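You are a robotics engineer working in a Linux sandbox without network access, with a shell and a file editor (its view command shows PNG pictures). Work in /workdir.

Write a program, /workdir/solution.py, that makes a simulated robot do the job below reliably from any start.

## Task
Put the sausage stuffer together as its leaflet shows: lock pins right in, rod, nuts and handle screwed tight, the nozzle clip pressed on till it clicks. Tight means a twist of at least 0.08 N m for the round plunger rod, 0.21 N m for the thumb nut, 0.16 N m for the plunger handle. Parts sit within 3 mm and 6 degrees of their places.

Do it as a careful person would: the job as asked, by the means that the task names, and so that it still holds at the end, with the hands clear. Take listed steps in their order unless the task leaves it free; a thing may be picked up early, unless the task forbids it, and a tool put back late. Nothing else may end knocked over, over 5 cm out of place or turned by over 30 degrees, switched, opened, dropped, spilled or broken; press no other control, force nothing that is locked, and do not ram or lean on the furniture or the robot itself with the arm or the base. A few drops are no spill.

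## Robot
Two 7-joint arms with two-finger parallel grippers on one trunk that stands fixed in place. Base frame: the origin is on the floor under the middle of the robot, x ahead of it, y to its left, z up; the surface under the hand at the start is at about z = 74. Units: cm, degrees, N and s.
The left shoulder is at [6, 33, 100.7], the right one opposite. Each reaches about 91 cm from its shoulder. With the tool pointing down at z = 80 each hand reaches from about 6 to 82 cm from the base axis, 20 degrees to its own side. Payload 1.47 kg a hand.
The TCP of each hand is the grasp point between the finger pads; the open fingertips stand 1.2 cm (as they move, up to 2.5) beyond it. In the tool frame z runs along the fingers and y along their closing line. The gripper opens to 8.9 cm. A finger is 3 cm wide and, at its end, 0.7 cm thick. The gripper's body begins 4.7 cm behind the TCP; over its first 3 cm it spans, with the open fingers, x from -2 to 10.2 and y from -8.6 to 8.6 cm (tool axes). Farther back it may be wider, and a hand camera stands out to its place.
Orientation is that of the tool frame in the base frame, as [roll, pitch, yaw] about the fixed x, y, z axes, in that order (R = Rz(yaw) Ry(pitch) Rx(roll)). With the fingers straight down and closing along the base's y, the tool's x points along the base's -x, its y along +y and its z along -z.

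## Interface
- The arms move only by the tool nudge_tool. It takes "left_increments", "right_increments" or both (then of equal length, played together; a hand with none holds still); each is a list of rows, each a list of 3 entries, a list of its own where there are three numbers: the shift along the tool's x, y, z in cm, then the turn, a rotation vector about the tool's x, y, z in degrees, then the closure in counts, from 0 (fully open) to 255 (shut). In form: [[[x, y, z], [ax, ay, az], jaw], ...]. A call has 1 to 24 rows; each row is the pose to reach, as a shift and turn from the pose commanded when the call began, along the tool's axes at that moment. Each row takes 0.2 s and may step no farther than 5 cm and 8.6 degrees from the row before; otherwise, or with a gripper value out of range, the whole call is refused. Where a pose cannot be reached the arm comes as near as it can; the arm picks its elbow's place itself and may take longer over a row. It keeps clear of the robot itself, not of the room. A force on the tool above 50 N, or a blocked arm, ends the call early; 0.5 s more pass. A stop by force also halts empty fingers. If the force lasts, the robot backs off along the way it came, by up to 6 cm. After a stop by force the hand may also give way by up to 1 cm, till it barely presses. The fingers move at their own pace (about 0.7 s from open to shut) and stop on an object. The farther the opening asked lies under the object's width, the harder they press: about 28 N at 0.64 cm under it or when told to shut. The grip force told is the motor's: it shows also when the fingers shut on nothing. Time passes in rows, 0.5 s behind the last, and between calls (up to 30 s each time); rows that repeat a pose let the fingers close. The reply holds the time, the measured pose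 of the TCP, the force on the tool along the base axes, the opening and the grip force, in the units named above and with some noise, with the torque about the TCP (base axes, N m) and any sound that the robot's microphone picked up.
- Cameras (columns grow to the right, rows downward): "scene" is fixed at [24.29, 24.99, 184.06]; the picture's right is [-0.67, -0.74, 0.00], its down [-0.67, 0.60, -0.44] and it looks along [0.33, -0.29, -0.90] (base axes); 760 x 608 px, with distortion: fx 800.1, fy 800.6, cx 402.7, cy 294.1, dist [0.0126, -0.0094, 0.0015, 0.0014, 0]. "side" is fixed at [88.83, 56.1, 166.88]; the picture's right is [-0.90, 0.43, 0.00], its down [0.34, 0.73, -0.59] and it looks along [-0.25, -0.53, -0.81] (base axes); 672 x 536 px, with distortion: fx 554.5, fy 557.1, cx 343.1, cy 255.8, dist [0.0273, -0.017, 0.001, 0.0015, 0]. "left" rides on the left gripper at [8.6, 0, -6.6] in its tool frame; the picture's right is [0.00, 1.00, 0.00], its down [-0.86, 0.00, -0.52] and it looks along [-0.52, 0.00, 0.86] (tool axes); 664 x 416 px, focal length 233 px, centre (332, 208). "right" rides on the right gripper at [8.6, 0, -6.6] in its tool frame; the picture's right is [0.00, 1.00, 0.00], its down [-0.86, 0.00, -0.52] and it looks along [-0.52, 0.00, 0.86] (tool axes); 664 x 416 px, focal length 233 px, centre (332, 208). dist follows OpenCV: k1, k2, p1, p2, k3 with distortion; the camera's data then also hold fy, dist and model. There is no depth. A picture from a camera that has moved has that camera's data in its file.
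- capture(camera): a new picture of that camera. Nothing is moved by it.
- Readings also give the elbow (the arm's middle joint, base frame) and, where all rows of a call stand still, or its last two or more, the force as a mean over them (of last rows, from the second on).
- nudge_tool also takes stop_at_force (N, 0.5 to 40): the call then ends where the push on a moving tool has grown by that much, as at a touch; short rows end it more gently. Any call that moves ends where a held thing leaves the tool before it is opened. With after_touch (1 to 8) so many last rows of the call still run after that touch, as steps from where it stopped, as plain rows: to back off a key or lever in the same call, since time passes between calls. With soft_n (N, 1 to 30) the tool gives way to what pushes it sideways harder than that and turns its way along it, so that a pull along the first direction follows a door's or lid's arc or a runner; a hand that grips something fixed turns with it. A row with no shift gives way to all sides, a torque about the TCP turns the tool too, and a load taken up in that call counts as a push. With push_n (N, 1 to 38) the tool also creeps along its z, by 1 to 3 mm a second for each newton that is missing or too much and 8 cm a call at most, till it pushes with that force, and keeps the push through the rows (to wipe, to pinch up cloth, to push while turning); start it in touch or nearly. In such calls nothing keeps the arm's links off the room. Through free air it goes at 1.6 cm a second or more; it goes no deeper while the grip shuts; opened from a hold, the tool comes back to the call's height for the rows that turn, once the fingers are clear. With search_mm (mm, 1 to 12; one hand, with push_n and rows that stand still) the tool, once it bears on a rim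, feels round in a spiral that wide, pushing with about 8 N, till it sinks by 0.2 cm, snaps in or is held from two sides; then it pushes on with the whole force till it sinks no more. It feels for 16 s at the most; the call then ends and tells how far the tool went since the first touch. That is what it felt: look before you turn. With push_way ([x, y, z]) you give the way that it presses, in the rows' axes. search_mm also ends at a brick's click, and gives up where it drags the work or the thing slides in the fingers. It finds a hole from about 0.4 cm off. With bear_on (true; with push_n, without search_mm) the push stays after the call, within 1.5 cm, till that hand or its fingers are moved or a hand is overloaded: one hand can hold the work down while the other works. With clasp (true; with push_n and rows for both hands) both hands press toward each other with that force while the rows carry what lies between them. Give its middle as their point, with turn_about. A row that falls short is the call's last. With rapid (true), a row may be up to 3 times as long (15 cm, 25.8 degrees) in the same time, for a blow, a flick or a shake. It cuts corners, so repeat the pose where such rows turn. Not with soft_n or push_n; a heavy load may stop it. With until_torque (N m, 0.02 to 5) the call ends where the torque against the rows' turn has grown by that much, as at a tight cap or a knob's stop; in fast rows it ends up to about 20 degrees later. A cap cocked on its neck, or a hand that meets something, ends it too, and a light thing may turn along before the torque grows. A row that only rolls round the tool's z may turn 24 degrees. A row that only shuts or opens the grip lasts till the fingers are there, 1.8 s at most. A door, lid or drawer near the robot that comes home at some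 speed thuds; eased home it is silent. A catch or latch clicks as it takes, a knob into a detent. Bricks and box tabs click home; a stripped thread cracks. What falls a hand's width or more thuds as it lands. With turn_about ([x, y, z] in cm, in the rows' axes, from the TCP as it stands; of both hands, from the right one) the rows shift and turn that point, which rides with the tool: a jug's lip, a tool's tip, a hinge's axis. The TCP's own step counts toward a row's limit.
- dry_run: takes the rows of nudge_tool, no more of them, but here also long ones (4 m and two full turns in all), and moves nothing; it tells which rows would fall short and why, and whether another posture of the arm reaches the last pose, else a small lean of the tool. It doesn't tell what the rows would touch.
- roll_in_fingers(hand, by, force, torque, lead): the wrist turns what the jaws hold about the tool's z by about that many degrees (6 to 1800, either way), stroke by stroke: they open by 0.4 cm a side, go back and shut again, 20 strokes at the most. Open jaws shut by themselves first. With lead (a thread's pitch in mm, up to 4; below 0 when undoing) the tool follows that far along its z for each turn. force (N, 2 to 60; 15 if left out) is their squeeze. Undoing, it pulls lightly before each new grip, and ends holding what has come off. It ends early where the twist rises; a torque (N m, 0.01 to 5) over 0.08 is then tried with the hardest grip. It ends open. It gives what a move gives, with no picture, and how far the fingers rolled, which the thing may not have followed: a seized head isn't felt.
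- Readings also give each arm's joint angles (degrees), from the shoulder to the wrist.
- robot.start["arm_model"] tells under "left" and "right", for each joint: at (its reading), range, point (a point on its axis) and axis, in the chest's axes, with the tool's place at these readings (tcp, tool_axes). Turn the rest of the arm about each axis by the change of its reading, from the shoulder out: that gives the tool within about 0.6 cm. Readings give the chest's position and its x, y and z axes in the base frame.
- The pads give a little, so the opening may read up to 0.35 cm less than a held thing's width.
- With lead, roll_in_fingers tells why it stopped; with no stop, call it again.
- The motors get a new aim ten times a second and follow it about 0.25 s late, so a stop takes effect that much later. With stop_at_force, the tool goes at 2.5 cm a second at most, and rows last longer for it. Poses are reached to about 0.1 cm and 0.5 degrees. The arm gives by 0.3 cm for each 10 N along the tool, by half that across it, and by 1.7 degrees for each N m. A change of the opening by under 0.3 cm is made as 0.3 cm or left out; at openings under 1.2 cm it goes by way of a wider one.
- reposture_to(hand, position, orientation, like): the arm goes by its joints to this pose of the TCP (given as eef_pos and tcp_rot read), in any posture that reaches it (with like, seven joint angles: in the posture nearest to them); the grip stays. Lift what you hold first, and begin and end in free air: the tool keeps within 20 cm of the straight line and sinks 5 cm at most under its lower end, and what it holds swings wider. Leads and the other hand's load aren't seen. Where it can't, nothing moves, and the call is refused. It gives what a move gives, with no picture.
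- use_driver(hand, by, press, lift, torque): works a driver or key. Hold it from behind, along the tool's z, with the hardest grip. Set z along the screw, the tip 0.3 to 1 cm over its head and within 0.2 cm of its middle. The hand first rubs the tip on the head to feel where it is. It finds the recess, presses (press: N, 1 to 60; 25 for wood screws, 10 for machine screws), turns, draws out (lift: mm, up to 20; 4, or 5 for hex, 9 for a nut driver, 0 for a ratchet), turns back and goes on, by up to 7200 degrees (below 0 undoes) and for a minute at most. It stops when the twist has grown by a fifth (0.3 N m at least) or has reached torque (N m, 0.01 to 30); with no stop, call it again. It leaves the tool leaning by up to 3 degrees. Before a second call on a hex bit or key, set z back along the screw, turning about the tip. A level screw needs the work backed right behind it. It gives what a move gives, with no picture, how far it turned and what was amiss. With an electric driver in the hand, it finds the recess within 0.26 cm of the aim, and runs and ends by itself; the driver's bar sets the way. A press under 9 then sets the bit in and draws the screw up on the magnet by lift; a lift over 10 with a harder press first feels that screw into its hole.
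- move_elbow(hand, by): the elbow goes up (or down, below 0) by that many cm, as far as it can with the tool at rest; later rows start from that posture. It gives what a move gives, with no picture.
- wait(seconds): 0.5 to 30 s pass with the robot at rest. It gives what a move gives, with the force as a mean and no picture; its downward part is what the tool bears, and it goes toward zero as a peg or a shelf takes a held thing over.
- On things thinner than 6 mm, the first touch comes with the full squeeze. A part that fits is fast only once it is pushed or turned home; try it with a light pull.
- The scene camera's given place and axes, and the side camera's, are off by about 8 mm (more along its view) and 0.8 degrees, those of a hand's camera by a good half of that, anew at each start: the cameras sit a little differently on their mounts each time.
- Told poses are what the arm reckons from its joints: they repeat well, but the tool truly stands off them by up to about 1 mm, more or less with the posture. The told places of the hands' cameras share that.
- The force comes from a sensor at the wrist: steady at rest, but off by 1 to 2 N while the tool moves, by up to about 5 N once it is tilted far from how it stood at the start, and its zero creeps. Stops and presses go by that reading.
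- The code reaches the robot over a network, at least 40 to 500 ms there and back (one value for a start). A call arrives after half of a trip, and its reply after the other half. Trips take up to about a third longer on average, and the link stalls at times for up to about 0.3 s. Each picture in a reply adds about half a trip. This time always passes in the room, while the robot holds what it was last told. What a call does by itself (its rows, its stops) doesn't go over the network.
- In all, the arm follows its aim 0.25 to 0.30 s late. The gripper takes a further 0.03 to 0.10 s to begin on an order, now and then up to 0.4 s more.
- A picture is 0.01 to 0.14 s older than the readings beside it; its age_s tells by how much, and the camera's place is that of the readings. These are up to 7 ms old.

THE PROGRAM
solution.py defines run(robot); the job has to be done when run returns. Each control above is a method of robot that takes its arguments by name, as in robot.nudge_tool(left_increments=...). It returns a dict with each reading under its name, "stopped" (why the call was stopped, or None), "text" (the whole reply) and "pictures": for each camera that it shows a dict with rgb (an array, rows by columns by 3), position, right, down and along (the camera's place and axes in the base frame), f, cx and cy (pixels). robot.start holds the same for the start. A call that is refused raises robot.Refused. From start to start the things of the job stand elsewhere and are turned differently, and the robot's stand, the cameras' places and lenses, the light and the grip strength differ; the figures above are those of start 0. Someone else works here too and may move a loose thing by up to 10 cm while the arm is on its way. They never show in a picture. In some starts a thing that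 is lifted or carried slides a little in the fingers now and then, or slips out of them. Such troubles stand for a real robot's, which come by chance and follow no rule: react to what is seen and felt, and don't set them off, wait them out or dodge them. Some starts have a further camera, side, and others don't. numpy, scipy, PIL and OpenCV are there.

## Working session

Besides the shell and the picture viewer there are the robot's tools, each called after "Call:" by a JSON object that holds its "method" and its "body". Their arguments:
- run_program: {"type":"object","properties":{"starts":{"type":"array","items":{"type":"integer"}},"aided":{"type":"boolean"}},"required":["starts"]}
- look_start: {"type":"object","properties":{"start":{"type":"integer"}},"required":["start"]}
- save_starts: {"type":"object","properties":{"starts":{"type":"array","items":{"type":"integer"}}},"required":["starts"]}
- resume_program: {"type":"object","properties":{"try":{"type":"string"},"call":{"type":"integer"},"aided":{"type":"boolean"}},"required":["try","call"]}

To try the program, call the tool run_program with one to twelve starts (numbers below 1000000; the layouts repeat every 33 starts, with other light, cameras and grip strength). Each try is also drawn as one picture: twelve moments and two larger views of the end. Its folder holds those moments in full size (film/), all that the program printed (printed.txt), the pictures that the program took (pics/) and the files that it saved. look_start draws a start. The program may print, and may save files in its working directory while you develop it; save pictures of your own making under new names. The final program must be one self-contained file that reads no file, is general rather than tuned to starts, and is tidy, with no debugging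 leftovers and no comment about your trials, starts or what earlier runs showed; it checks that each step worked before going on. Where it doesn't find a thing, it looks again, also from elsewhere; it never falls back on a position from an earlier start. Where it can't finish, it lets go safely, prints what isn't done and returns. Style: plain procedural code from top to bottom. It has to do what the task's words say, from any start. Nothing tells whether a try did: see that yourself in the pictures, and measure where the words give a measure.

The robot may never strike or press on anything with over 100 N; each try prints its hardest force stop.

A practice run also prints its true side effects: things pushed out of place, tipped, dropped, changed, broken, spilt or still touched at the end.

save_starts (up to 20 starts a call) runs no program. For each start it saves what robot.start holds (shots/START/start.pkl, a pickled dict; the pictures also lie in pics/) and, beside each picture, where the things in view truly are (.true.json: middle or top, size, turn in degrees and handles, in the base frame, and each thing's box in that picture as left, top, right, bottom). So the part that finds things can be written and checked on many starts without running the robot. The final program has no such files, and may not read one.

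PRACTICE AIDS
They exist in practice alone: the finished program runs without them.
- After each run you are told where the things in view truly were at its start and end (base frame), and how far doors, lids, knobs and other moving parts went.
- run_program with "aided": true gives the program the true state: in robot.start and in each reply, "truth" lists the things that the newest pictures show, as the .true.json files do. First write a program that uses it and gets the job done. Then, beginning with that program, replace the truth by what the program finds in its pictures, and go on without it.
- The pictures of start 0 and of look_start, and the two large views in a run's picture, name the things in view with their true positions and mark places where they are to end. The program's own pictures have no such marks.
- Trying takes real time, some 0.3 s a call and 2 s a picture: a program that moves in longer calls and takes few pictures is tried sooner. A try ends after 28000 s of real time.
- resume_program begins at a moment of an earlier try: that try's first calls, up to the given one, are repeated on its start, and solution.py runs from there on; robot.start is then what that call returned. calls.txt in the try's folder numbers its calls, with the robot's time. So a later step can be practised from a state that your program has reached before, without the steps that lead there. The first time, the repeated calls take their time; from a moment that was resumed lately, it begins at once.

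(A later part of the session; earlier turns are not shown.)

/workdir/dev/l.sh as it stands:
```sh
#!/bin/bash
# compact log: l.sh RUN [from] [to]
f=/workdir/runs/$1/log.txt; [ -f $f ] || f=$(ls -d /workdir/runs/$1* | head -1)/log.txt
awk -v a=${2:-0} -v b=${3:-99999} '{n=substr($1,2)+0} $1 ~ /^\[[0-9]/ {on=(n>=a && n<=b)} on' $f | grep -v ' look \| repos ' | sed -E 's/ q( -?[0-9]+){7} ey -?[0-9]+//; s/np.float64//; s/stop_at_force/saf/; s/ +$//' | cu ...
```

```bash
cd /workdir && sed -n 1655,2438p solution.py
```

```text
# ---------------------------------------------------------------- taking and putting

def grasp(name, grip, spread=ON_BENCH):
    """Go to a part, look at it once more, and close the fingers on it."""
    hand = grip["hand"]
    tried.append((name, hand, grip["tool"][:3, 2] + grip["tool"][:3, 0]))
    set_jaws(hand, grip["opening"])
    travel(hand, grip["tool"] @ shift(z=-STANDOFF), grip["posture"])
    pose, share = look_again(name, look(hand), spread)
    if share > 0.35:
        places[name] = pose
    elif spread != IN_AIR and name not in fitted:
        note_lost(name, places[name])
        raise Trouble(f"the {name} is not where it was")
    tool = places[name] @ inverse(grip["grip"])
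    if apart(grip["tool"], tool) > 1.5:
        raise Trouble(f"the {name} has moved")
    glide(hand, tool @ shift(z=1 - STANDOFF))
    if not glide(hand, tool, 0.5, stop_at_force=8):
        raise Trouble(f"the fingers met something on their way to the {name}")
    set_jaws(hand, 0)
    if not -0.5 < arms[hand]["width"] - grip["width"] < 0.4:
        set_jaws(hand, grip["opening"])
        raise Trouble(f"the fingers did not close on the {name} as they should")
    arms[hand].update(gripped=arms[hand]["width"], threaded=False)


def note_grip(name, grip):
    offset = (inverse(arms[grip["hand"]]["pose"]) @ places.pop(name))[:3, 3] - grip["grip"][:3, 3]
    held[grip["hand"]] = name, shift(offset[0], 0, offset[2]) @ grip["grip"]


def take(name, grip):
    """Pick a part up and see how it lies in the fingers."""
    hand = grip["hand"]
    make_way_for(hand)
    grasp(name, grip)
    note_grip(name, grip)
    if not draw_out(hand, lift_of(name) * Z):
        raise Trouble(f"the {name} does not come away")
    check_grip(look(hand))


def draw_out(hand, offset):
    """Move the part in the hand by an offset, or leave it where it is if something holds it. Returns whether it came."""
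    start = arms[hand]["aim"]
    if glide(hand, shift(*offset) @ start, 0.5, stop_at_force=12) or not arms[hand]["stopped"]:
        return True
    glide(hand, start, 0.3, stop_at_force=20)
    let_go(hand)
    return False


def check_grip(view):
    """Note how the part lies in the fingers. Returns whether it has slid in them or cannot be made out."""
    hand = view["hand"]
    name, before = held[hand]
    grip, share = refit_held(view)
    if share < 0.8:
        far, better = refit_held(view, SWUNG if share < 0.4 else SLID, 30, 1)
        across = np.linalg.norm(np.cross((far - grip)[:3, 3], unit(MOUNT[:3, 3])))
        if better > share + (0.13 if across > 0.3 else 0.25):
            grip, share = far, better
    if share < 0.3:
        return True
    held[hand] = name, grip
    change = step_between(before, grip)
    return np.linalg.norm(change[:3]) > 0.7 or np.linalg.norm(change[3:]) > 6


def grip_of(hand):
    return {"grip": held[hand][1], "width": arms[hand]["width"], "opening": min(arms[hand]["width"] + 1.2, WIDEST)}


def draw_back(hand, opening=1.2):
    """Open the fingers by so much and draw them back."""
    set_jaws(hand, arms[hand]["width"] + opening)
    glide(hand, arms[hand]["aim"] @ shift(z=-STANDOFF), 0.8)


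def let_go(hand):
    name, grip = held.pop(hand)
    places[name] = arms[hand]["pose"] @ grip
    draw_back(hand, 0.65 if kind_of(name) in ("pin", "seal", "gasket") else 1.2)


def hand_over(giver, plan):
    """Pass a part to the other hand."""
    taker, name = OTHER[giver], held[giver][0]
    make_way_for(giver)
    travel(giver, plan["place"] @ inverse(held[giver][1]), plan["offering"])
    check_grip(look(giver))
    load = held.pop(giver)
    places[name] = arms[giver]["pose"] @ load[1]
    try:
        grasp(name, dict(plan, tool=places[name] @ inverse(plan["grip"])), IN_AIR)
    except Trouble:
        lost.pop(name, None)
        places.pop(name, None)
        held[giver] = load
        raise
    note_grip(name, plan)
    draw_back(giver)
    check_grip(look(taker))
    make_way_for(taker)


def work_room(base):
    """The room that the hands need round the base and under the nozzle."""
    return moved_solids(joined(box((-7.5, 7.5), (-12.5, 12.5), (0, 6)), box((-16, 0), (-4, 4), (0, 6)))["solids"], base)


def free_spots(name, rest, keep_free):
    """Poses on the open bench for a part that is to lie so, in several headings."""
    solids, spots = np.vstack([solids_of(other for other in places if other != name), keep_free]), []
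    side = np.clip(places[name][1, 3], -20, 20) if name in places else 0
    headings = turned(name, [rest])
    for pose in headings[::1 + len(headings) // 9]:
        options, chosen = [], []
        for x, y in itertools.product(range(36, 70, 3), range(-33, 40, 3)):
            balls = placed(part_skin(kind_of(name)), shift(x, y) @ pose)
            space = gap(solids, balls) if balls[:, 0].min() > 31 and balls[:, 1].min() > ROOM["wall"] + 9 else 0
            options += [(2 * (4 - space) + np.hypot(x - 48, y - side) / 10, x, y)] if space > 1.5 else []
        for cost, x, y in sorted(options):
            if len(chosen) < (3 if len(headings) > 1 else 8) and all(np.hypot(x - u, y - v) > 8 for _, u, v in chosen):
                chosen.append((cost, x, y))
        spots += [(cost, shift(x, y) @ pose) for cost, x, y in chosen]
    return spots


def good_spots(name, rest, base, keep_free):
    """Free spots, each with the cost of fitting the part from there when its turn has come, the best first."""
    spots, rated, now, costs = free_spots(name, rest, np.vstack([keep_free, work_room(base)])), [], dict(places), {}

    def afterwards(hand, grip):
        if (hand, grip_key(grip)) not in costs:
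            costs[hand, grip_key(grip)] = seating(hand, name, grip)[0]
        return costs[hand, grip_key(grip)]

    places.update({step: base @ SEATS[step] for step in ("base",) + STEPS[:STEPS.index(name)] if step not in fitted})
    for cost, spot in spots:
        places[name] = spot
        grip = choose_grip(name, afterwards)
        rated.append((cost / 2 + (grip["total"] if grip else 20 + abs(spot[1, 3]) / 3 + 4 * abs(spot[0, 2])), spot))
    places.clear()
    places.update(now)
    return sorted(rated, key=lambda pair: pair[0])


def spot_groups(name, rests, base, keep_free):
    """Groups of spots for a part, each with its cost; those of the handiest rest and the least cost come first."""
    for rest in rests:
        rated = good_spots(name, rest, base, keep_free)
        for start, end in ((0, 2), (2, 6), (6, 40)):
            if rated[start:end]:
                yield rated[start][0], [spot for _, spot in rated[start:end]]


def laying(hand, name, grip, spots):
    """The best of these spots for a part so gripped, with the fingers closing level: cost, pose and posture."""
    goals = [spot @ twin for spot in spots for twin in SYMMETRIES[kind_of(name)] if abs((spot @ twin @ inverse(grip["grip"]))[2, 1]) < 0.3]
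    return leaving(hand, name, grip, goals[::1 + len(goals) // 25 * 2], 2.5 * Z)


def put_down(hand, spots):
    """Lay the part in the hand on the best of these spots."""
    name = held[hand][0]
    make_way_for(hand)
    for _ in range(3):
        _, spot, posture = laying(hand, name, grip_of(hand), spots)
        if spot is None:
            raise Trouble(f"there is nowhere to put the {name} down")
        travel(hand, shift(z=2.5) @ spot @ inverse(held[hand][1]), posture)
        if not check_grip(look(hand)):
            break
    glide(hand, shift(z=0.6) @ spot @ inverse(held[hand][1]), 0.8, stop_at_force=5)
    glide(hand, shift(z=-0.3) @ spot @ inverse(held[hand][1]), 0.2, stop_at_force=3)
    let_go(hand)
    places[name] = spot
    places[name], share = look_again(name, look(hand))
    if share < 0.4:
        note_lost(name, spot)
        raise Trouble(f"the {name} did not stay where it was put")


def move_part(name, rests, base, keep_free, limit=np.inf):
    """Move a loose part to a free spot that costs less than the limit. Returns whether there was a way."""
    for cost, spots in spot_groups(name, rests, base, keep_free):
        grip = choose_grip(name, lambda hand, grip: laying(hand, name, grip, spots)[0]) if cost < limit else None
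        if grip and grip["total"] < 9:
            take(name, grip)
            put_down(grip["hand"], spots)
            return True
    return False


def put_aside(name, base, keep_free):
    if not move_part(name, [resting(name, places[name])], base, keep_free):
        raise Trouble(f"the {name} cannot be moved out of the way")


def set_down(hand):
    """Lay down the part in the hand."""
    name = held[hand][0]
    groups = spot_groups(name, rests_of(name) + [resting(name, load_pose(hand))], places["base"], solids_of([]))
    put_down(hand, next((spots for _, spots in groups if laying(hand, name, grip_of(hand), spots)[0] < 9), []))


def loose_parts():
    return [name for name in places if name in SEATS and name not in ["base"] + fitted]


def plan_pickup(name, without=()):
    """The best grip for a part: to fit it at once, else to pass it to the other hand."""
    grip = choose_grip(name, lambda hand, grip: seating(hand, name, grip)[0], without=without)
    if grip is None and kind_of(name) in PASSED:
        wanted = {hand: seating_grips(OTHER[hand], name) for hand in HANDS}
        grip = choose_grip(name, lambda hand, grip: meeting(hand, grip, wanted[hand])["total"], without=without)
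    return grip


def pick_up(name):
    """Take a part, or its twin if that is easier to get at; or else clear the way to it, or lay it down better."""
    for twin in [other for other in loose_parts() if kind_of(other) == kind_of(name) and other != name] + [name]:
        grip = plan_pickup(name)
        if grip:
            break
        places[name], places[twin] = places[twin], places[name]
    if grip:
        if grip["total"] < 7.5 or kind_of(name) in LONG or not move_part(name, rests_of(name)[:1], places["base"], solids_of([]), grip["total"] - 2):
            take(name, grip)
        return
    movable = [other for other in loose_parts() if other != name and kind_of(other) not in LONG]
    movable.sort(key=lambda other: gap(solids_of([other]), np.r_[places[name][:3, 3] - (6, 0, 0), 20][None]))
    if move_part(name, rests_of(name), places["base"], solids_of([]), 20):
        return
    for without in [[other] for other in movable[:3]] + [movable]:
        grip = plan_pickup(name, without) or choose_grip(name, lambda hand, grip: 0, without=without)
        if grip:
            hand = joined(pad_shape(grip["opening"]), linkage_shape(grip["opening"]), HOUSING, CAMERA, tube(6, -40, -15))
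            needed = np.vstack([moved_solids(hand["solids"], grip["tool"] @ shift(z=-back)) for back in (0, STANDOFF)])
            spaces = {other: gap(needed, placed(part_skin(kind_of(other)), places[other])) for other in without}
            if spaces and min(spaces.values()) < 1:
                return put_aside(min(spaces, key=spaces.get), places["base"], needed)
    if not move_part(name, rests_of(name), places["base"], solids_of([])):
        raise Trouble(f"no hand can get at the {name}")


def fetch(name):
    """Get a part into a hand so that it can be fitted, and return that hand."""
    for _ in range(7):
        hand, part = next(((hand, held[hand][0]) for hand in held), (None, None))
        if hand is None:
            pick_up(name)
        elif part == name and seating(hand, name, grip_of(hand))[0] < np.inf:
            return hand
        else:
            plan = meeting(hand, grip_of(hand), seating_grips(OTHER[hand], name) if part == name and kind_of(name) in PASSED else [])
            if plan["total"] < np.inf:
                hand_over(hand, plan)
            else:
                set_down(hand)
    raise Trouble(f"no hand gets a good grip on the {name}")


def swept_by_base(goal):
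    step = step_between(places["base"], goal)
    plate = box((-6.6, 6.6), (-10.8, 10.8), (0, 6))["solids"]
    return np.vstack([moved_solids(plate, stepped(places["base"], step * share)) for share in np.linspace(0, 1, 5)])


def in_the_way(solids, space):
    return [name for name in places if name != "base" and gap(solids, placed(part_skin(kind_of(name)), places[name])) < space]


def base_goal():
    """Where both hands reach down on to the finished stuffer, with the least clearing up to get it there."""
    best = np.inf, None
    for x, y in itertools.product(range(56, 67), range(-8, 11)):
        goal = shift(x, y, places["base"][2, 3])
        cost = np.linalg.norm(goal[:2, 3] - places["base"][:2, 3]) / 10
        spare = np.array([spare_reach(hand, goal @ shift(z=29.3) @ DOWN) for hand in HANDS])
        cost += np.sum(3.5 * ramp(spare, 3.8, 0.3) ** 2 + 20 * (spare < 0.4))
        if cost < best[0]:
            swept = swept_by_base(goal)
            cost += sum(1 if name in SEATS else 0.5 for name in in_the_way(swept, 2.2)) + 99 * any(name not in SEATS for name in in_the_way(swept, 0.8))
            best = min(best, (cost, goal), key=lambda pair: pair[0])
    return best[1]


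def bring_base_near():
    """The base is too heavy to lift, so it is slid along the bench."""
    for hand in list(held):
        set_down(hand)
    goal = base_goal()
    if apart(places["base"], goal) < 1.5:
        return
    swept = swept_by_base(goal)
    for name in loose_parts():
        if name in in_the_way(np.vstack([swept, work_room(goal)]) if name == "clip" else swept, 2.2):
            put_aside(name, goal, swept)
    way = [stepped(places["base"], step_between(places["base"], goal) * share) for share in (0.25, 0.5, 0.75, 1)]
    grip = choose_grip("base", lambda hand, grip: sum(leaving(hand, "base", grip, [pose], 0 * Z)[0] for pose in way) / 4)
    if grip is None:
        raise Trouble("no hand can slide the base nearer")
    hand = grip["hand"]
    make_way_for(hand)
    grasp("base", grip)
    held[hand] = "base", inverse(arms[hand]["pose"]) @ places.pop("base")
    glide(hand, goal @ inverse(held[hand][1]), 0.6)
    let_go(hand)
    places["base"] = levelled(places["base"], goal[2, 3])
    places["base"], share = look_again("base", look(hand))
    if share < 0.5:
        note_lost("base", places["base"])
        raise Trouble("the base is not where it was slid to")


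# ---------------------------------------------------------------- bringing a part to its seat

GUIDES = {"seal": ["piston"], "rod": ["piston"], "crossbar": ["post 1", "post 2"], "nut 1": ["post 1"], "nut 2": ["post 2"], "handle": ["rod"]}
ASIDE = {"crossbar": 4.5, "handle": 3.0, "nut": 2.5, "clip": 1.8}      # held so far aside, the part does not hide where it goes
ENTERED = {"post": 2.0, "clip": 0.95}      # so far from its seat, the part is surely on its way in
LEAD_IN = {"rod": 0.55, "nut": 0.47, "handle": 0.72}      # so far it sinks over its stud till the thread bears


def load_pose(hand):
    return arms[hand]["pose"] @ held[hand][1]


def bring(hand, pose, pace, **options):
    """Glide so that the part in the hand comes to a pose."""
    return glide(hand, pose @ inverse(held[hand][1]), pace, **options)
< truncated lines 336-427 >
...f not_fitted(name):
    fitted.remove(name)
    note_lost(name, places[name])
    raise Trouble(f"the {name} is not on its seat")


def seen_on_seat(hand, name, spread=(0.25, 0.25, 0.25, 3, 3, 0)):
    """Look at a fitted part. Returns its pose in the axes of its seat, and how well the picture shows it."""
    view = look(hand)
    refit_machine(view)
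    pose, share = refit(name, [view], spread)
    return inverse(seat_of(name)) @ pose, share


def press(hand, tool, posture, back, force):
    """Push with the fingers from the offset back towards a pose. Returns how far short of it they stop."""
    make_way_for(hand)
    travel(hand, shift(*back) @ tool, posture)
    glide(hand, shift(*-(0.2 + 0.055 * force) * unit(back)) @ tool, 0.2, stop_at_force=force)
    short = (arms[hand]["pose"][:3, 3] - tool[:3, 3]) @ unit(back)
    glide(hand, shift(*back + 1.5 * Z) @ tool, 0.8)
    return short


def level_ring(hand, name):
    """Press a ring down where it has caught on its way."""
    thickness, width = {"gasket": (0.58, 8.35), "seal": (0.78, 6.75)}[name]
    for _ in range(4):
        pose, share = seen_on_seat(hand, name)
        if share < 0.35 or np.hypot(*pose[:2, 3]) > 1.0:
            break
        if pose[2, 3] + width / 2 * np.hypot(*pose[:2, 2]) < 0.3:
            return
        top = seat_of(name) @ shift(*pose[:2, 3], thickness + fingertip(width)) @ turn(z=heading(pose[:3, 2]))
        tools = [(abs(wrapped(angle - 90, 180)) / 15, top @ turn(z=angle) @ DOWN) for angle in range(0, 360, 30)]
        hand, tool, posture = choose_touch(tools, 3 * Z, width, [name, "piston", "base"])
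        set_jaws(hand, width)
        press(hand, tool, posture, 3 * Z, 7)
    not_fitted(name)


def push_pin_home(name):
    """The fingers that hold a pin cannot follow it right in, so a fingertip pushes it the rest of the way and feels where it stops."""
    seat = seat_of(name)
    tools = [(abs(swing) / 30 + abs(tilt - 35) / 30, seat @ turn(z=swing) @ DOWN @ turn(y=-tilt) @ shift(1.5, 0, -fingertip(0)))
             for tilt in (25, 35, 45) for swing in (0, 20, -20)]
    hand, tool, posture = choose_touch(tools, -3 * seat[:3, 0], 0, [name])
    set_jaws(hand, 0)
    for force, height in ((8, 0), (14, 0.3), (14, -0.3)):
        short = press(hand, shift(z=height) @ tool, posture, -3 * seat[:3, 0], force)
        if short < -0.35:
            not_fitted(name)
        if short < 0.35:
            return
    raise Trouble(f"the {name} does not go right in")


def press_clip(hand):
    """If the clip has not clicked under the fingers that held it, press it on with a fingertip."""
    top = seat_of("clip") @ shift(0.2, 0, 1.38)
    tools = [(abs(tilt - 35) / 20, top @ shift(z=0.7 * np.sin(np.radians(tilt))) @ turn(y=-tilt) @ DOWN @ turn(z=spin) @ shift(z=-fingertip(0)))
             for tilt in (35, 45, 55) for spin in (90, -90)]
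    for force in (25, 30, 36, None):
        if any("snap" in sound or "click" in sound for sound in sounds):
            return hand
        if force:
            hand, tool, posture = choose_touch(tools, 2 * Z - places["base"][:3, 0] / 4, 0, ["clip"])
            set_jaws(hand, 0)
            press(hand, tool, posture, 2 * Z - places["base"][:3, 0] / 4, force)
            set_jaws(hand, 7)
    raise Trouble("the clip does not click")


# ---------------------------------------------------------------- screwing

TIGHT = {"rod": 0.08, "nut": 0.21, "handle": 0.16}
PITCH = {"rod": 0.1, "nut": 0.125, "handle": 0.1}
ROLL_LIMIT = 160
GIVE = 0.07         # cm that the arm gives along the tool for each newton


def rolled(hand):
    """How far the last joint stands from the middle of its range; clockwise seen from above counts up."""
    return SIGNS[hand][6] * arms[hand]["joints"][6]


def roll(hand, angle, sink=0.0, pace=23.5, **options):
    count = int(np.ceil(abs(angle) / pace)) or 1
    return nudge(hand, [np.array([0, 0, sink, 0, 0, angle]) * row / count for row in range(1, count + 1)], **options)


def twist(hand):
    return arms[hand]["torque"][2]


def upright(hand, place):
    """The tool's pose at a place, pointing straight down and turned as it is now."""
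    return aimed(place, -Z, arms[hand]["aim"][:3, 0])


def regrip(hand, name, place):
    """Open the fingers, turn the wrist back and close them again. Returns the twist that is read with no load."""
    back = rolled(hand) + ROLL_LIMIT
    set_jaws(hand, arms[hand]["gripped"] + 1.3)
    if name == "handle":
        back = max(back, 0) // 180 * 180
        glide(hand, upright(hand, place + 2.4 * Z), 1.3)
    roll(hand, -back)
    unloaded = twist(hand)
    there = glide(hand, upright(hand, place), 0.7, stop_at_force=8)
    if there:
        set_jaws(hand, 0)
    if not there or abs(arms[hand]["width"] - arms[hand]["gripped"]) > 0.45:
        raise Trouble(f"the fingers lost their hold on the {name}")
    return unloaded


def bear_down(hand, force):
    """Nothing keeps the plunger from turning with its handle but the friction under the piston, which grows with this push."""
    wanted = arms[hand]["force"][2] + force
    for _ in range(1 + force // 10):
        nudge(hand, [np.array([0, 0, GIVE * (wanted - arms[hand]["force"][2]), 0, 0, 0])] * 2)


def tighten(hand, name, place):
    """Turn on in small steps till the twist is well above what is asked, or something slips above it."""
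    unloaded, twists, tight = regrip(hand, name, place), [0.0], TIGHT[kind_of(name)]
    if name == "handle":
        bear_down(hand, 22)
        unloaded = max(unloaded, twist(hand))
    while len(twists) < 20 and np.mean(twists[-2:]) < 1.5 * tight:
        nudge(hand, [np.array([0, 0, 0, 0, 0, 4.0])] * 2)
        twists.append(twist(hand) - unloaded)
    if name == "handle":
        glide(hand, upright(hand, place))
    return len(twists) < 20 or np.mean(twists[-6:]) > 1.15 * tight


def align_handle(hand, place):
    """Turn the tight handle on, and the plunger with it, till it lies along the crossbar."""
    angle = (heading(load_pose(hand)[:3, 0]) - heading(places["base"][:3, 0])) % 180
    for _ in range(2):
        regrip(hand, "handle", place)
        roll(hand, angle / 2, pace=12)


def screw_tight(hand, name):
    """Screw on the part in the hand, which has entered its thread."""
    kind = kind_of(name)
    place = np.r_[load_pose(hand)[:2, 3], arms[hand]["pose"][2, 3]]
    lowest = place[2] + min(0, seat_of(name)[2, 3] - load_pose(hand)[2, 3]) - 0.1
    for _ in range(26):
        regrip(hand, name, place)
        angle = min(ROLL_LIMIT - rolled(hand), 180 if kind == "handle" else 320)
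        sink, before = PITCH[kind] * angle / 360, rolled(hand)
        if kind == "handle":
            bear_down(hand, 5)
        stopped = roll(hand, angle, sink, until_torque=0.065)["stopped"]
        place[2] = max(lowest, place[2] - sink * (rolled(hand) - before) / angle)
        if (stopped or place[2] == lowest) and tighten(hand, name, place):
            return align_handle(hand, place) if kind == "handle" else None
    raise Trouble(f"the {name} does not come tight")


def take_hold(name, hands):
    """Grip a part again that stands on its thread, and return the hand."""
    def room(hand, grip):
        return crowding(arm_solids(OTHER[hand]), [grip["tool"], grip["tool"] @ shift(z=-STANDOFF)], WIDEST) if on_axis(grip) else np.inf

    grip = choose_grip(name, room, hands)
    if grip is None:
        raise Trouble(f"no hand can turn the {name}")
    grasp(name, grip, (0.2, 0.2, 0.2, 0, 0, 5))
    note_grip(name, grip)
    arms[grip["hand"]]["threaded"] = True
    return grip["hand"]


def find_on_thread(hand, name):
    """See how high a part stands on its thread, and how it is turned."""
    views = close_views(hand, apply(seat_of(name), middle_of(name)))
    poses = [guided_seat(name) @ shift(z=0.3) @ turn(z=angle) for angle in range(0, 180, 15 if name == "handle" else 180)]
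    pose, share = best_judged(name, poses, views, (0.2, 0.2, 0.4, 0, 0, 8))
    if share < 0.45:
        note_lost(name, places[name])
        raise Trouble(f"the {name} has come off its thread")
    places[name] = pose


def hold_piston(hand):
    """Grip the piston's hub so that the other hand has room to turn the rod."""
    sweep = moved_solids(joined(tube(4, 20, 23), tube(7.5, 23, 28), tube(11.5, 28, 60))["solids"], places["base"])
    grip = choose_grip("piston", lambda hand, grip: crowding(sweep, [grip["tool"]], grip["opening"]) if grip["width"] < 5 else np.inf, [hand], ("seal",))
    if grip is None:
        raise Trouble("no hand can hold the piston")
    make_way_for(hand)
    grasp("piston", grip, (0.2, 0.2, 0.02, 0, 0, 0))


def centre_plunger(hand):
    """The barrel fits closely, so the plunger is lifted by its rod and set down in the very middle."""
    for _ in range(4):
        view = look(hand)
        refit_machine(view)
        refit_top("piston", view)
        offset = (places["piston"] - seat_of("piston"))[:2, 3]
        if np.linalg.norm(offset) < 0.11:
            break
        start = arms[hand]["aim"]
        glide(hand, shift(z=0.5) @ start)
        glide(hand, shift(*-offset, 0.5) @ start)
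        glide(hand, shift(*-offset, -0.2) @ start, 0.15, stop_at_force=3)
        places["piston"] = seat_of("piston")
    places["seal"] = guided_seat("seal")


# ---------------------------------------------------------------- the job

PATIENCE = 1500      # seconds after which a step that keeps going wrong is given up


def on_its_seat(name, views):
    """Whether the pictures show a part on its seat. The sides of a post look the same at any height, so only its upper end counts."""
    model, middle, wanted = shape_of(name), middle_of(name), 0.4
    if kind_of(name) == "post":
        model, middle, wanted = dict(model, edges=model["edges"][model["edges"][:, 2] > 15.5]), 17 * Z, 0.5
    others = solids_of(other for other in places if other != name)
    pose, share = fit_pose(model, places[name], views, others, (0.25, 0.25, 0.25, 2, 2, 4), shift(*apply(places[name], middle)), 6)
    return share > wanted and abs(apply(pose, middle) - apply(seat_of(name), middle)).max() < 0.45 and angle_between(pose[:3, 2], Z) < 6


def confirm(hand, name):
    """See that a part is on its seat, from more sides if the first look leaves a doubt."""
    views = [look(hand)]
    refit_machine(views[0])
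    if not on_its_seat(name, views) and not on_its_seat(name, views + close_views(hand, apply(places[name], middle_of(name)))):
        not_fitted(name)


def bring_to_seat(name):
    """Get a part on to its seat, and return the hand that holds it there or looks at it."""
    screwed = kind_of(name) in SCREWED and name not in fitted
    if name in places and entered(name, places[name]):
        hand = "left" if seat_of(name)[1, 3] >= 0 else "right"
        set_jaws(hand, WIDEST)
        if not screwed:
            close_views(hand, apply(places[name], middle_of(name)))
            return hand
        find_on_thread(hand, name)
        make_way_for(OTHER[hand])
        if name == "rod":
            hold_piston(OTHER[hand])
        return take_hold(name, [hand] if name == "rod" else HANDS)
    hand = fetch(name)
    if name == "rod":
        hold_piston(OTHER[hand])
    else:
        make_way_for(hand)
    sounds.clear()
    (start_thread if screwed else insert)(hand, name)
    return hand


def fit_part(name):
    kind, hand = kind_of(name), bring_to_seat(name)
    if hand in held:
        if kind in SCREWED:
            screw_tight(hand, name)
        if kind == "rod":
            draw_back(OTHER[hand])
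            make_way_for(hand)
            centre_plunger(hand)
        if kind == "clip":
            bring(hand, shift(z=-1.7) @ load_pose(hand), 0.15, stop_at_force=24)
        let_go(hand)
    note_fitted(name)
    if kind in ("gasket", "seal"):
        level_ring(hand, name)
    elif kind == "pin":
        push_pin_home(name)
    else:
        confirm(press_clip(hand) if kind == "clip" else hand, name)


def get_clear(hand):
    """Take a hand, and what it holds, back from whatever it is close to."""
    tool = arms[hand]["pose"]
    if hand in held:
        name = held[hand][0]
        if name == "base" or arms[hand]["threaded"]:
            let_go(hand)
            places[name] = levelled(places[name], BENCH + SEATS[name][2, 3])
            return
        way, offset = places["base"][:3, :3] @ way_of(name), load_pose(hand)[:3, 3] - seat_of(name)[:3, 3]
        if np.linalg.norm(np.cross(offset, way)) < 2:
            draw_out(hand, -way * max(0, TRAVELS[kind_of(name)] + 2 + offset @ way))
        elif arm_gap(hand, arms[hand]["joints"], obstacles()) < 1.5:
            glide(hand, shift(z=2) @ tool, 0.5, stop_at_force=8)
    elif lost or hand_gap(np.vstack([obstacles(), arm_solids(OTHER[hand])]), tool, arms[hand]["width"]) < 1.5:
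        if apart(tool, rest_pose(hand)) > 2:
            draw_back(hand, 1.2 * (arms[hand]["jaw"] == 255))


def recover(start_afresh):
    """Get the hands clear, and know again where each part is."""
    for hand in sorted(HANDS, key=lambda hand: hand in held):
        get_clear(hand)
    for hand in list(held) if start_afresh else ():
        set_down(hand)
    if lost or start_afresh:
        find_lost()


def keep_trying(step, *arguments):
    """Do a step; after each trouble put things in order and try it again. Returns whether it was done."""
    tried.clear()
    deadline = link["time"] + PATIENCE
    for attempt in range(8):
        try:
            if attempt and step is not survey:
                recover(attempt % 2 == 0)
            step(*arguments)
            return True
        except Exception as trouble:
            print(f"Trouble: {trouble}.")
            if "cannot be found" in str(trouble) or link["time"] > deadline:
                break
    return False


def finish():
    """Leave nothing in the hands and take them well clear."""
    for hand in HANDS:
        with contextlib.suppress(Trouble, link["robot"].Refused):
            get_clear(hand)
    for hand in sorted(HANDS, key=lambda hand: -arms[hand]["pose"][0, 3]):
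        with contextlib.suppress(Trouble, link["robot"].Refused):
            if hand in held:
                set_down(hand)
        with contextlib.suppress(Trouble, link["robot"].Refused):
            if hand in held:
                glide(hand, shift(z=BENCH - arms[hand]["pose"][2, 3]) @ arms[hand]["aim"], 0.5, stop_at_force=3)
                let_go(hand)
            travel(hand, rest_pose(hand))


def run(robot):
    link["robot"] = robot
    take_readings(robot.start)
    for hand in HANDS:
        learn_wood(hand, robot.start["pictures"][hand])
    find_wall(view_from("right", robot.start["pictures"]["right"]))
    left = list(STEPS)
    if keep_trying(survey) and keep_trying(bring_base_near):
        while left and keep_trying(fit_part, left[0]):
            left.pop(0)
    finish()
    print("Not done: " + ", ".join(left) + "." if left else "The sausage stuffer is put together.")
```

```bash
cd /workdir && sed -n 232,272p runs/048_start112/calls.txt | tr '\n' ';' ; echo; cat dev/build.py; cat dev/hooks.py | head -150; cat dev/m.sh
```

```text
232 465.9 s nudge_tool;233 466.2 s capture;234 469.7 s reposture_to;235 471.2 s nudge_tool;236 473.6 s reposture_to;237 475.3 s reposture_to;238 475.5 s capture;239 477.0 s nudge_tool;240 479.3 s nudge_tool;241 480.6 s nudge_tool;242 483.2 s nudge_tool;243 483.4 s capture;244 492.4 s reposture_to;245 493.5 s nudge_tool;246 495.7 s nudge_tool;247 497.2 s nudge_tool;248 501.0 s reposture_to;249 501.2 s capture;250 503.1 s reposture_to;251 503.3 s capture;252 510.6 s reposture_to;253 510.8 s capture;254 512.5 s reposture_to;255 512.8 s capture;256 516.7 s reposture_to;257 517.6 s nudge_tool;258 521.6 s reposture_to;259 521.9 s capture;260 523.4 s reposture_to;261 523.6 s capture;262 530.8 s reposture_to;263 531.0 s capture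;264 532.6 s reposture_to;265 532.9 s capture;266 566.8 s reposture_to;267 567.8 s nudge_tool;268 571.6 s reposture_to;269 571.8 s capture;270 573.3 s reposture_to;271 573.5 s capture;272 580.8 s reposture_to;
import sys,glob,base64,pickle
# usage: build.py final | build.py dev [exp.py] [checkpoint.pkl]
src=''.join(open(f).read() for f in sorted(glob.glob('/workdir/src/*.py')))
if sys.argv[1]=='dev':
    src+=open('/workdir/dev/hooks.py').read()+'\n'+open('/workdir/dev/truthpose.py').read()
    for a in sys.argv[2:]:
        if a.endswith('.pkl'):
            raw=open(a,'rb').read(); src+=f"\nimport base64\nSTATE=_pickle.loads(base64.b64decode({base64.b64encode(raw)!r}))\n"; print('resume at call',pickle.loads(raw)['calls'])
        else: src+='\n'+open(a).read()
    src+='''
_run=run
def run(robot):
    t=_time.time()
    try: _run(robot)
    except BaseException: log(_tb.format_exc()); print(_tb.format_exc()[-700:])
    log('END real',round(_time.time()-t),'cpu',round(_time.process_time()))
'''
open('/workdir/solution.py','w').write(src); compile(src,'s','exec'); print(len(src.splitlines()),'lines')


# ================= development hooks (never in the final file)
import warnings; warnings.filterwarnings('ignore')
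import time as _time, pickle as _pickle, sys as _sys, traceback as _tb, os as _os
np.set_printoptions(precision=2, suppress=True, linewidth=200)
_L = {'f': None, 'calls': 0, 'pics': 0, 't': 0, 'truth': None, 'last': None}
def log(*a):
    if _L['f'] is None: _L['f'] = open('log.txt', 'w', buffering=1)
    _L['f'].write(f"[{_L['calls']} {_L['t']:.0f}s] " + ' '.join(str(x) for x in a) + '\n')
def say(*a): log('##', *a)
def _state(): return {'places': dict(places), 'held': dict(held), 'wall': ROOM.get('wall', -49), 'lost': dict(lost), 'fitted': list(fitted), 'mounts': dict(mounts), 'drifts': dict(drifts), 'wood': dict(wood_tints), 'arms': {h: dict(a) for h, a in arms.items()}, 'calls': _L['calls'], 'extra': {k: v for k, v in link.items() if k != 'robot'}}
def checkpoint(tag):
    log('CHECKPOINT', tag); _pickle.dump(_state(), open(f"cp_{tag.replace(' ', '_')}.pkl", 'wb'))
def restore(robot, s):
    link['robot'] = robot; link.update(s.get('extra', {}))
    places.update(s['places']); held.update(s['held']); set_wall(s.get('wall', -58)); lost.update(s.get('lost', {})); fitted.extend(s['fitted']); mounts.update(s['mounts']); drifts.update(s.get('drifts', {})); wood_tints.update(s['wood']); arms.update(s['arms']); [a.setdefault('crept',False) for a in arms.values()]; [a.setdefault('gripped',a['width']) for a in arms.values()]; _L['calls'] = s['calls']
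def _p(T): return ' '.join(f'{v:.2f}' for v in T[:3, 3]) + ' | ' + ' '.join(f'{v:.1f}' for v in Rotation.from_matrix(T[:3, :3]).as_euler('xyz', degrees=True))
def _v(v, d=2): return ' '.join(f'{x:.{d}f}' for x in v)
_order = order
_T0 = _time.time()
class _Cap(BaseException): pass
def order(control, **kw):
    if _time.time() - _T0 > 4500: raise _Cap()
    try: r = _order(control, **kw)
    except Exception as e:
        _L['calls'] += 1; log('REFUSED', control, e); raise
    _L['calls'] += 1; _L['t'] = r['t']; _L['last'] = r
    hands = [h for h in HANDS if kw.get('hand') == h or h + '_increments' in kw] or [_L.get('hand', 'left')]
    _L['hand'] = hands[0]
    extra = [f'{k}: {r[k]}' for k in r if not k.startswith(('left_', 'right_', 'chest', 'left joints', 'right joints')) and k not in ('t', 'text', 'truth', 'pictures', 'stopped', 'hardest press of base, trunk or arm so far')]
    opts = {k: v for k, v in kw.items() if not k.endswith('_increments') and k not in ('hand', 'position', 'orientation', 'like')}
    for h in hands:
        a = arms[h]; rows = kw.get(h + '_increments')
        log(control[:5], h[0], (f'{len(rows)}r j{rows[-1][2]}' if rows else ''), opts or '', _p(a['pose']), 'F', _v(a['force'], 1), 'T', _v(a['torque']), 'w', a['width'], a['squeeze'], 'q', _v(a['joints'], 0), 'ey', round(min(99, wall_room(h, a['joints'])[0])),
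            ('dq %.0f' % abs(a['joints'] - kw['like']).max() if 'like' in kw else ''), ('STOP ' + r['stopped'].replace('stopped in ', '').replace('the force on the tool changed by as much', 'force')[:110]) if r['stopped'] else '', extra or '')
    return r
_view_from = view_from
def view_from(hand, picture):
    v = _view_from(hand, picture); _L['pics'] += 1; v['id'] = f"v{_L['calls']:04d}"
    cv2.imwrite(f"{v['id']}{hand[0]}.png", picture['rgb'][:, :, ::-1])
    _pickle.dump({'hand': hand, 'tool': v['tool'], 'width': v['width'], 'robot': v['robot'], 'pic': {k: x for k, x in picture.items() if k != 'rgb'}, 'state': _state(), 'truth': _L['truth']}, open(f"{v['id']}{hand[0]}.pkl", 'wb'))
    return v
def look(hand):
    r = link['robot'].capture(camera=hand); _L['calls'] += 1; _L['truth'] = r.get('truth')
    log('look', hand)
    return view_from(hand, r['pictures'][hand])
def truth_of(*words):
    return [(t['name'], t['centre'], t['yaw'], t['tilt'], t['foot_top_z']) for t in _L['truth'] or [] if any(w in t['name'] for w in words)]
_refit = refit
def refit(name, views, *a, **k):
    pose, share = _refit(name, views, *a, **k)
    log('refit', name, _p(pose), 'moved', _v(apply(pose, middle_of(name)) - apply(places[name], middle_of(name))), f'share {share:.2f}')
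    return pose, share
_look_again = look_again
def look_again(name, view, *a, **k):
    pose, share = _look_again(name, view, *a, **k)
    log('again', name, _p(pose), f'share {share:.2f}', truth_of(kind_of(name)))
    return pose, share
_refit_held = refit_held
def refit_held(view, *a, **k):
    pose, share = _refit_held(view, *a, **k); name, g = held[view['hand']]
    c = shift(z=fingertip(view['width']) - 0.8)
    log('held', name, 'change', _v(step_between(c, pose @ inverse(g) @ c)), f'share {share:.2f}')
    return pose, share
_refit_machine = refit_machine
def refit_machine(view):
    b = places['base']; s = _refit_machine(view); log('machine moved', _v(step_between(b, places['base'])), f'share {s:.2f}'); return s
_calibrate = calibrate
def calibrate(views, *a):
    s = _calibrate(views, *a); log('calibrated', round(s, 2), len(views), *[h + ' ' + _v(step_between(MOUNT, mounts[h])) + ' drift ' + _v(drifts[h]) for h in HANDS], 'base', _p(places['base'])); return s
_choose_grip = choose_grip
def choose_grip(name, *a, **k):
    t = _time.process_time(); g = _choose_grip(name, *a, **k)
    log('grip', name, None if g is None else (g['hand'], _p(g['tool']), round(g['total'], 2)), f'cpu {_time.process_time() - t:.1f}'); return g
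_refit_top = refit_top
def refit_top(name, view):
    b = places[name]; s = _refit_top(name, view); log('top', name, _v(places[name][:2, 3]), 'off seat', _v(places[name][:2, 3] - seat_of(name)[:2, 3]), f'share {s:.2f}'); return s
_line_up = line_up
def line_up(hand, name):
    g, w = _line_up(hand, name); log('lined up', name, 'err', _v(step_between(g, load_pose(hand))), truth_of(kind_of(name))); _L['goal'] = g; return g, w
_insert = insert
def insert(hand, name):
    _insert(hand, name); log('inserted', name, _v(step_between(_L['goal'], load_pose(hand))))
_press = press
def press(*a, **k):
    s = _press(*a, **k); log('pressed, short', round(s, 2)); return s
_find = find
def find(name, views, *a):
    t = _time.process_time(); _find(name, views, *a); log('find', name, _p(places[name]) if name in places else 'NOT FOUND', f'cpu {_time.process_time() - t:.0f}')
_best_judged = best_judged
def best_judged(name, *a, **k):
    pose, share = _best_judged(name, *a, **k); log('judged', name, None if pose is None else _p(pose), f'{share:.2f}'); return pose, share
_keep_trying = keep_trying
def keep_trying(step, *a):
    tag = a[0] if a else step.__name__
    checkpoint(tag); return _keep_trying(step, *a)
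_recover = recover
def recover(*a): log('RECOVER', a, 'held', [v[0] for v in held.values()], 'lost', list(lost)); _recover(*a)
_print = print
def print(*a):
    e = _sys.exc_info()[1]
    if e is not None and not isinstance(e, (Trouble, link['robot'].Refused)): log('BUG', _tb.format_exc()[-900:])
    log('PRINT', *a); _print(f"[{_L['calls']}]", *a)
_note_lost = note_lost
def note_lost(name, pose): log('LOST', name, _p(pose), truth_of(kind_of(name))); _note_lost(name, pose)
_start_thread = start_thread
def start_thread(hand, name):
    _start_thread(hand, name); log('THREAD', name, _v(step_between(_L['goal'], load_pose(hand))))
_tighten = tighten
def tighten(hand, name, place):
    n = _L['calls']; r = _tighten(hand, name, place); log('TIGHT', name, r, _L['calls'] - n); return r
#!/bin/bash
# like l.sh without planner lines
W=${W:-200} /workdir/dev/l.sh "$@" | grep -v "] grip \|judged" | sed -E 's/ T( -?[0-9.]+){3}//; s/STOP row ([0-9]+) \([a-z ]+\): /STOP\1 /; s/; the commanded.*//; s/nudge //; s/ [0-9]+s\]/]/'
```

```bash
cd /workdir && sed -n 686,760p solution.py; sed -n 1985,2086p solution.py
```

```text
    """A step did not go as planned."""


def take_readings(reply):
    link["time"] = reply["t"]
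    for hand in HANDS:
        pose = shift(*drifts[hand] + reply[hand + "_eef_pos"])
        pose[:3, :3] = Rotation.from_euler("xyz", reply[hand + "_tcp_rot"], degrees=True).as_matrix()
        arms.setdefault(hand, {"aim": pose, "jaw": 0, "crept": False}).update(
            pose=pose, joints=np.array(reply[hand + "_joint angles"]), width=reply[hand + "_grip_width"],
            squeeze=reply[hand + "_grip_force"], force=np.array(reply[hand + "_wrist_force"]), torque=np.array(reply[hand + "_torque"]))


def order(control, **arguments):
    reply = getattr(link["robot"], control)(**arguments)
    take_readings(reply)
    sounds.append(str(reply.get("heard", "")))
    return reply


def note_lost(name, pose):
    lost[name] = pose @ shift(*middle_of(name))
    if name != "base":
        places.pop(name, None)


def check_loads():
    """Notice a part that has slipped out of the fingers."""
    for hand, (name, grip) in list(held.items()):
        if arms[hand]["jaw"] == 255 and arms[hand]["width"] < 0.5 * arms[hand]["gripped"]:
            del held[hand]
            note_lost(name, arms[hand]["pose"] @ grip)
            raise Trouble(f"the {name} slipped out of the fingers")


def nudge(hand, steps, **options):
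    """Play rows of six numbers each, counted from the pose that the hand was told to hold."""
    arm = arms[hand]
    rows = [[[float(value) for value in step[:3]], [float(value) for value in step[3:]], arm["jaw"]] for step in steps]
    reply = order("nudge_tool", **{hand + "_increments": rows}, **options)
    arm["aim"] = stepped(arm["aim"], steps[-1])
    miss = abs(step_between(arm["aim"], arm["pose"]))
    if reply["stopped"] or arm["crept"] or "push_n" in options or any("out of reach" in key for key in reply) or miss[3:].max() > 4:
        arm["aim"] = arm["pose"]
    arm["stopped"] = bool(reply["stopped"])
    arm["crept"] = "push_n" in options or (arm["crept"] and not np.any(steps))
    check_loads()
    return reply


def glide(hand, goal, pace=2.0, **options):
    """Move the tool in a straight line, by at most pace cm a row. Returns whether it got there."""
    for _ in range(12):
        step, crept = step_between(arms[hand]["aim"], goal), arms[hand]["crept"]
        count = int(max(np.linalg.norm(step[:3]) / pace, np.linalg.norm(step[3:]) / 6)) + 1
        stopped = nudge(hand, [step * row / count for row in range(1, min(count, 24) + 1)], **options)["stopped"]
        if stopped and "left the tool" not in stopped:
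            return False
        if count <= 24 and not stopped and not crept:
            break
    return np.linalg.norm(arms[hand]["pose"][:3, 3] - goal[:3, 3]) < 0.8


def set_jaws(hand, width):
    arms[hand]["jaw"] = int(np.clip(round(255 * (1 - width / WIDEST)), 0, 255))
    return nudge(hand, [np.zeros(6)])


def hand_solids(hand, tool):
    """The hand and what it holds."""
    width = arms[hand]["width"]
    load = [moved(shape_of(held[hand][0]), held[hand][1])] if hand in held else []
    return moved_solids(joined(pad_shape(width), linkage_shape(width), HOUSING, *load)["solids"], tool)




def bring(hand, pose, pace, **options):
    """Glide so that the part in the hand comes to a pose."""
    return glide(hand, pose @ inverse(held[hand][1]), pace, **options)


def guided_seat(name):
    """A part's seat, shifted as far as the parts that it goes on to stand off theirs."""
    offsets = [places[guide][:3, 3] - seat_of(guide)[:3, 3] for guide in GUIDES.get(name, ["base"])]
    return shift(*np.mean(offsets, axis=0)[:2]) @ seat_of(name)


def line_up(hand, name):
    """Hold a part just short of where it goes in. Returns its goal, as this hand's camera sees it, and the way in."""
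    kind, way = kind_of(name), places["base"][:3, :3] @ way_of(name)
    _, goal, posture = seating(hand, name, grip_of(hand))
    if goal is None:
        raise Trouble(f"the {name} lies badly in the fingers")
    on_seat = inverse(seat_of(name)) @ goal
    entry = TRAVELS[kind] - SHORT.get(kind, 0)
    side = (goal @ inverse(held[hand][1]))[:3, 1] * (1, 1, 0)
    side = places["base"][:3, 0] if kind == "clip" else side
    side = ASIDE.get(kind, 0) * side * (-1 if side @ (goal[:3, 3] - SHOULDERS[hand]) > 0 else 1)
    dead_ends.append((name, hand))
    travel(hand, shift(*side - max(entry + 2, 2.5) * way) @ goal @ inverse(held[hand][1]), posture)
    dead_ends.pop()
    hover = -max((2.7 if kind == "barrel" else entry) + 0.7, 0.7) * way
    for attempt in range(4):
        view = look(hand)
        if check_grip(view):
            raise Trouble(f"the {name} has slid in the fingers")
        if (attempt == 0 or name not in GUIDES) and 0 < refit_machine(view) < 0.3:
            note_lost("base", places["base"])
            raise Trouble("the base is not where it was")
        for guide in GUIDES.get(name, ()) if attempt == 0 or kind not in ASIDE else ():
            refit_top(guide, view)
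        goal = guided_seat(name) @ on_seat
        error = step_between(shift(*hover) @ goal, load_pose(hand))
        if attempt and np.linalg.norm(error[:3]) < 0.3:
            break
        if not bring(hand, shift(*hover) @ goal, 0.8, stop_at_force=5):
            raise Trouble(f"the {name} met something on its way")
    bring(hand, shift(*hover) @ goal, 0.8, stop_at_force=5)
    return goal, way


def insert(hand, name):
    """Put the part in the hand on its seat, feeling round for the way in where it catches."""
    kind = kind_of(name)
    goal, way = line_up(hand, name)
    bring(hand, shift(*(0 if kind in SHORT else 0.3) * way) @ goal, 0.15, stop_at_force=4)
    for width in (3, 5, None):
        offset = (goal - load_pose(hand))[:3, 3]
        if np.linalg.norm(np.cross(offset, way)) > 0.9:
            break
        if offset @ way < ENTERED.get(kind, 0.4):
            if kind == "pin" and offset @ way > -0.4:
                bring(hand, shift(*(offset @ way + 0.8) * way) @ load_pose(hand), 0.15, stop_at_force=4)
            return
        if width and kind not in ("gasket", "seal", "piston"):
            nudge(hand, [np.zeros(6)] * 2, push_n=8, search_mm=width, push_way=(way @ arms[hand]["aim"][:3, :3]).tolist())
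    raise Trouble(f"the {name} did not go in")


def start_thread(hand, name):
    """Set the part in the hand on its stud: feel the stud's end off centre, then find the place where the part sinks lower."""
    kind, (goal, _) = kind_of(name), line_up(hand, name)
    round_about = [radius * turn(z=angle)[:2, 0] for radius, first in ((0.16, 0), (0.32, 30)) for angle in range(first, 360, 60)]
    heights = []
    for offset in [0.5 * arms[hand]["aim"][:2, 1], (0, 0)] + round_about:
        bring(hand, shift(*offset, TRAVELS[kind] + 0.4) @ goal, 0.4, stop_at_force=8)
        bring(hand, shift(*offset, 0.2) @ goal, 0.15, stop_at_force=4)
        heights.append(load_pose(hand)[2, 3] - goal[2, 3])
        if len(heights) > 1 and abs(max(heights) - heights[-1] - LEAD_IN[kind]) < 0.22 and heights[-1] < TRAVELS[kind] - 0.1:
            arms[hand]["threaded"] = True
            return
    raise Trouble(f"the {name} did not go on to its thread")


def entered(name, pose):
    """Whether a part that lies so is on its seat or on its way in."""
    kind, offset = kind_of(name), inverse(seat_of(name)) @ pose
    short = -offset[:3, 3] @ way_of(name)
    aside = np.linalg.norm(offset[:3, 3] + short * way_of(name))
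    tilt = angle_between(offset[:3, :3] @ way_of(name), way_of(name))
    if kind in SCREWED:
        return tilt < 20 and aside < 1.0 and -0.6 < short < 2.0
    return tilt < (15 if kind in SHORT else 6) and aside < 0.7 and -0.6 < short < (0.95 if kind == "clip" else 0.4) + SHORT.get(kind, 0)


def note_fitted(name):
    places[name] = guided_seat(name)
    fitted.extend({name} - set(fitted))


def not_fitted(name):
    fitted.remove(name)
    note_lost(name, places[name])
    raise Trouble(f"the {name} is not on its seat")
```

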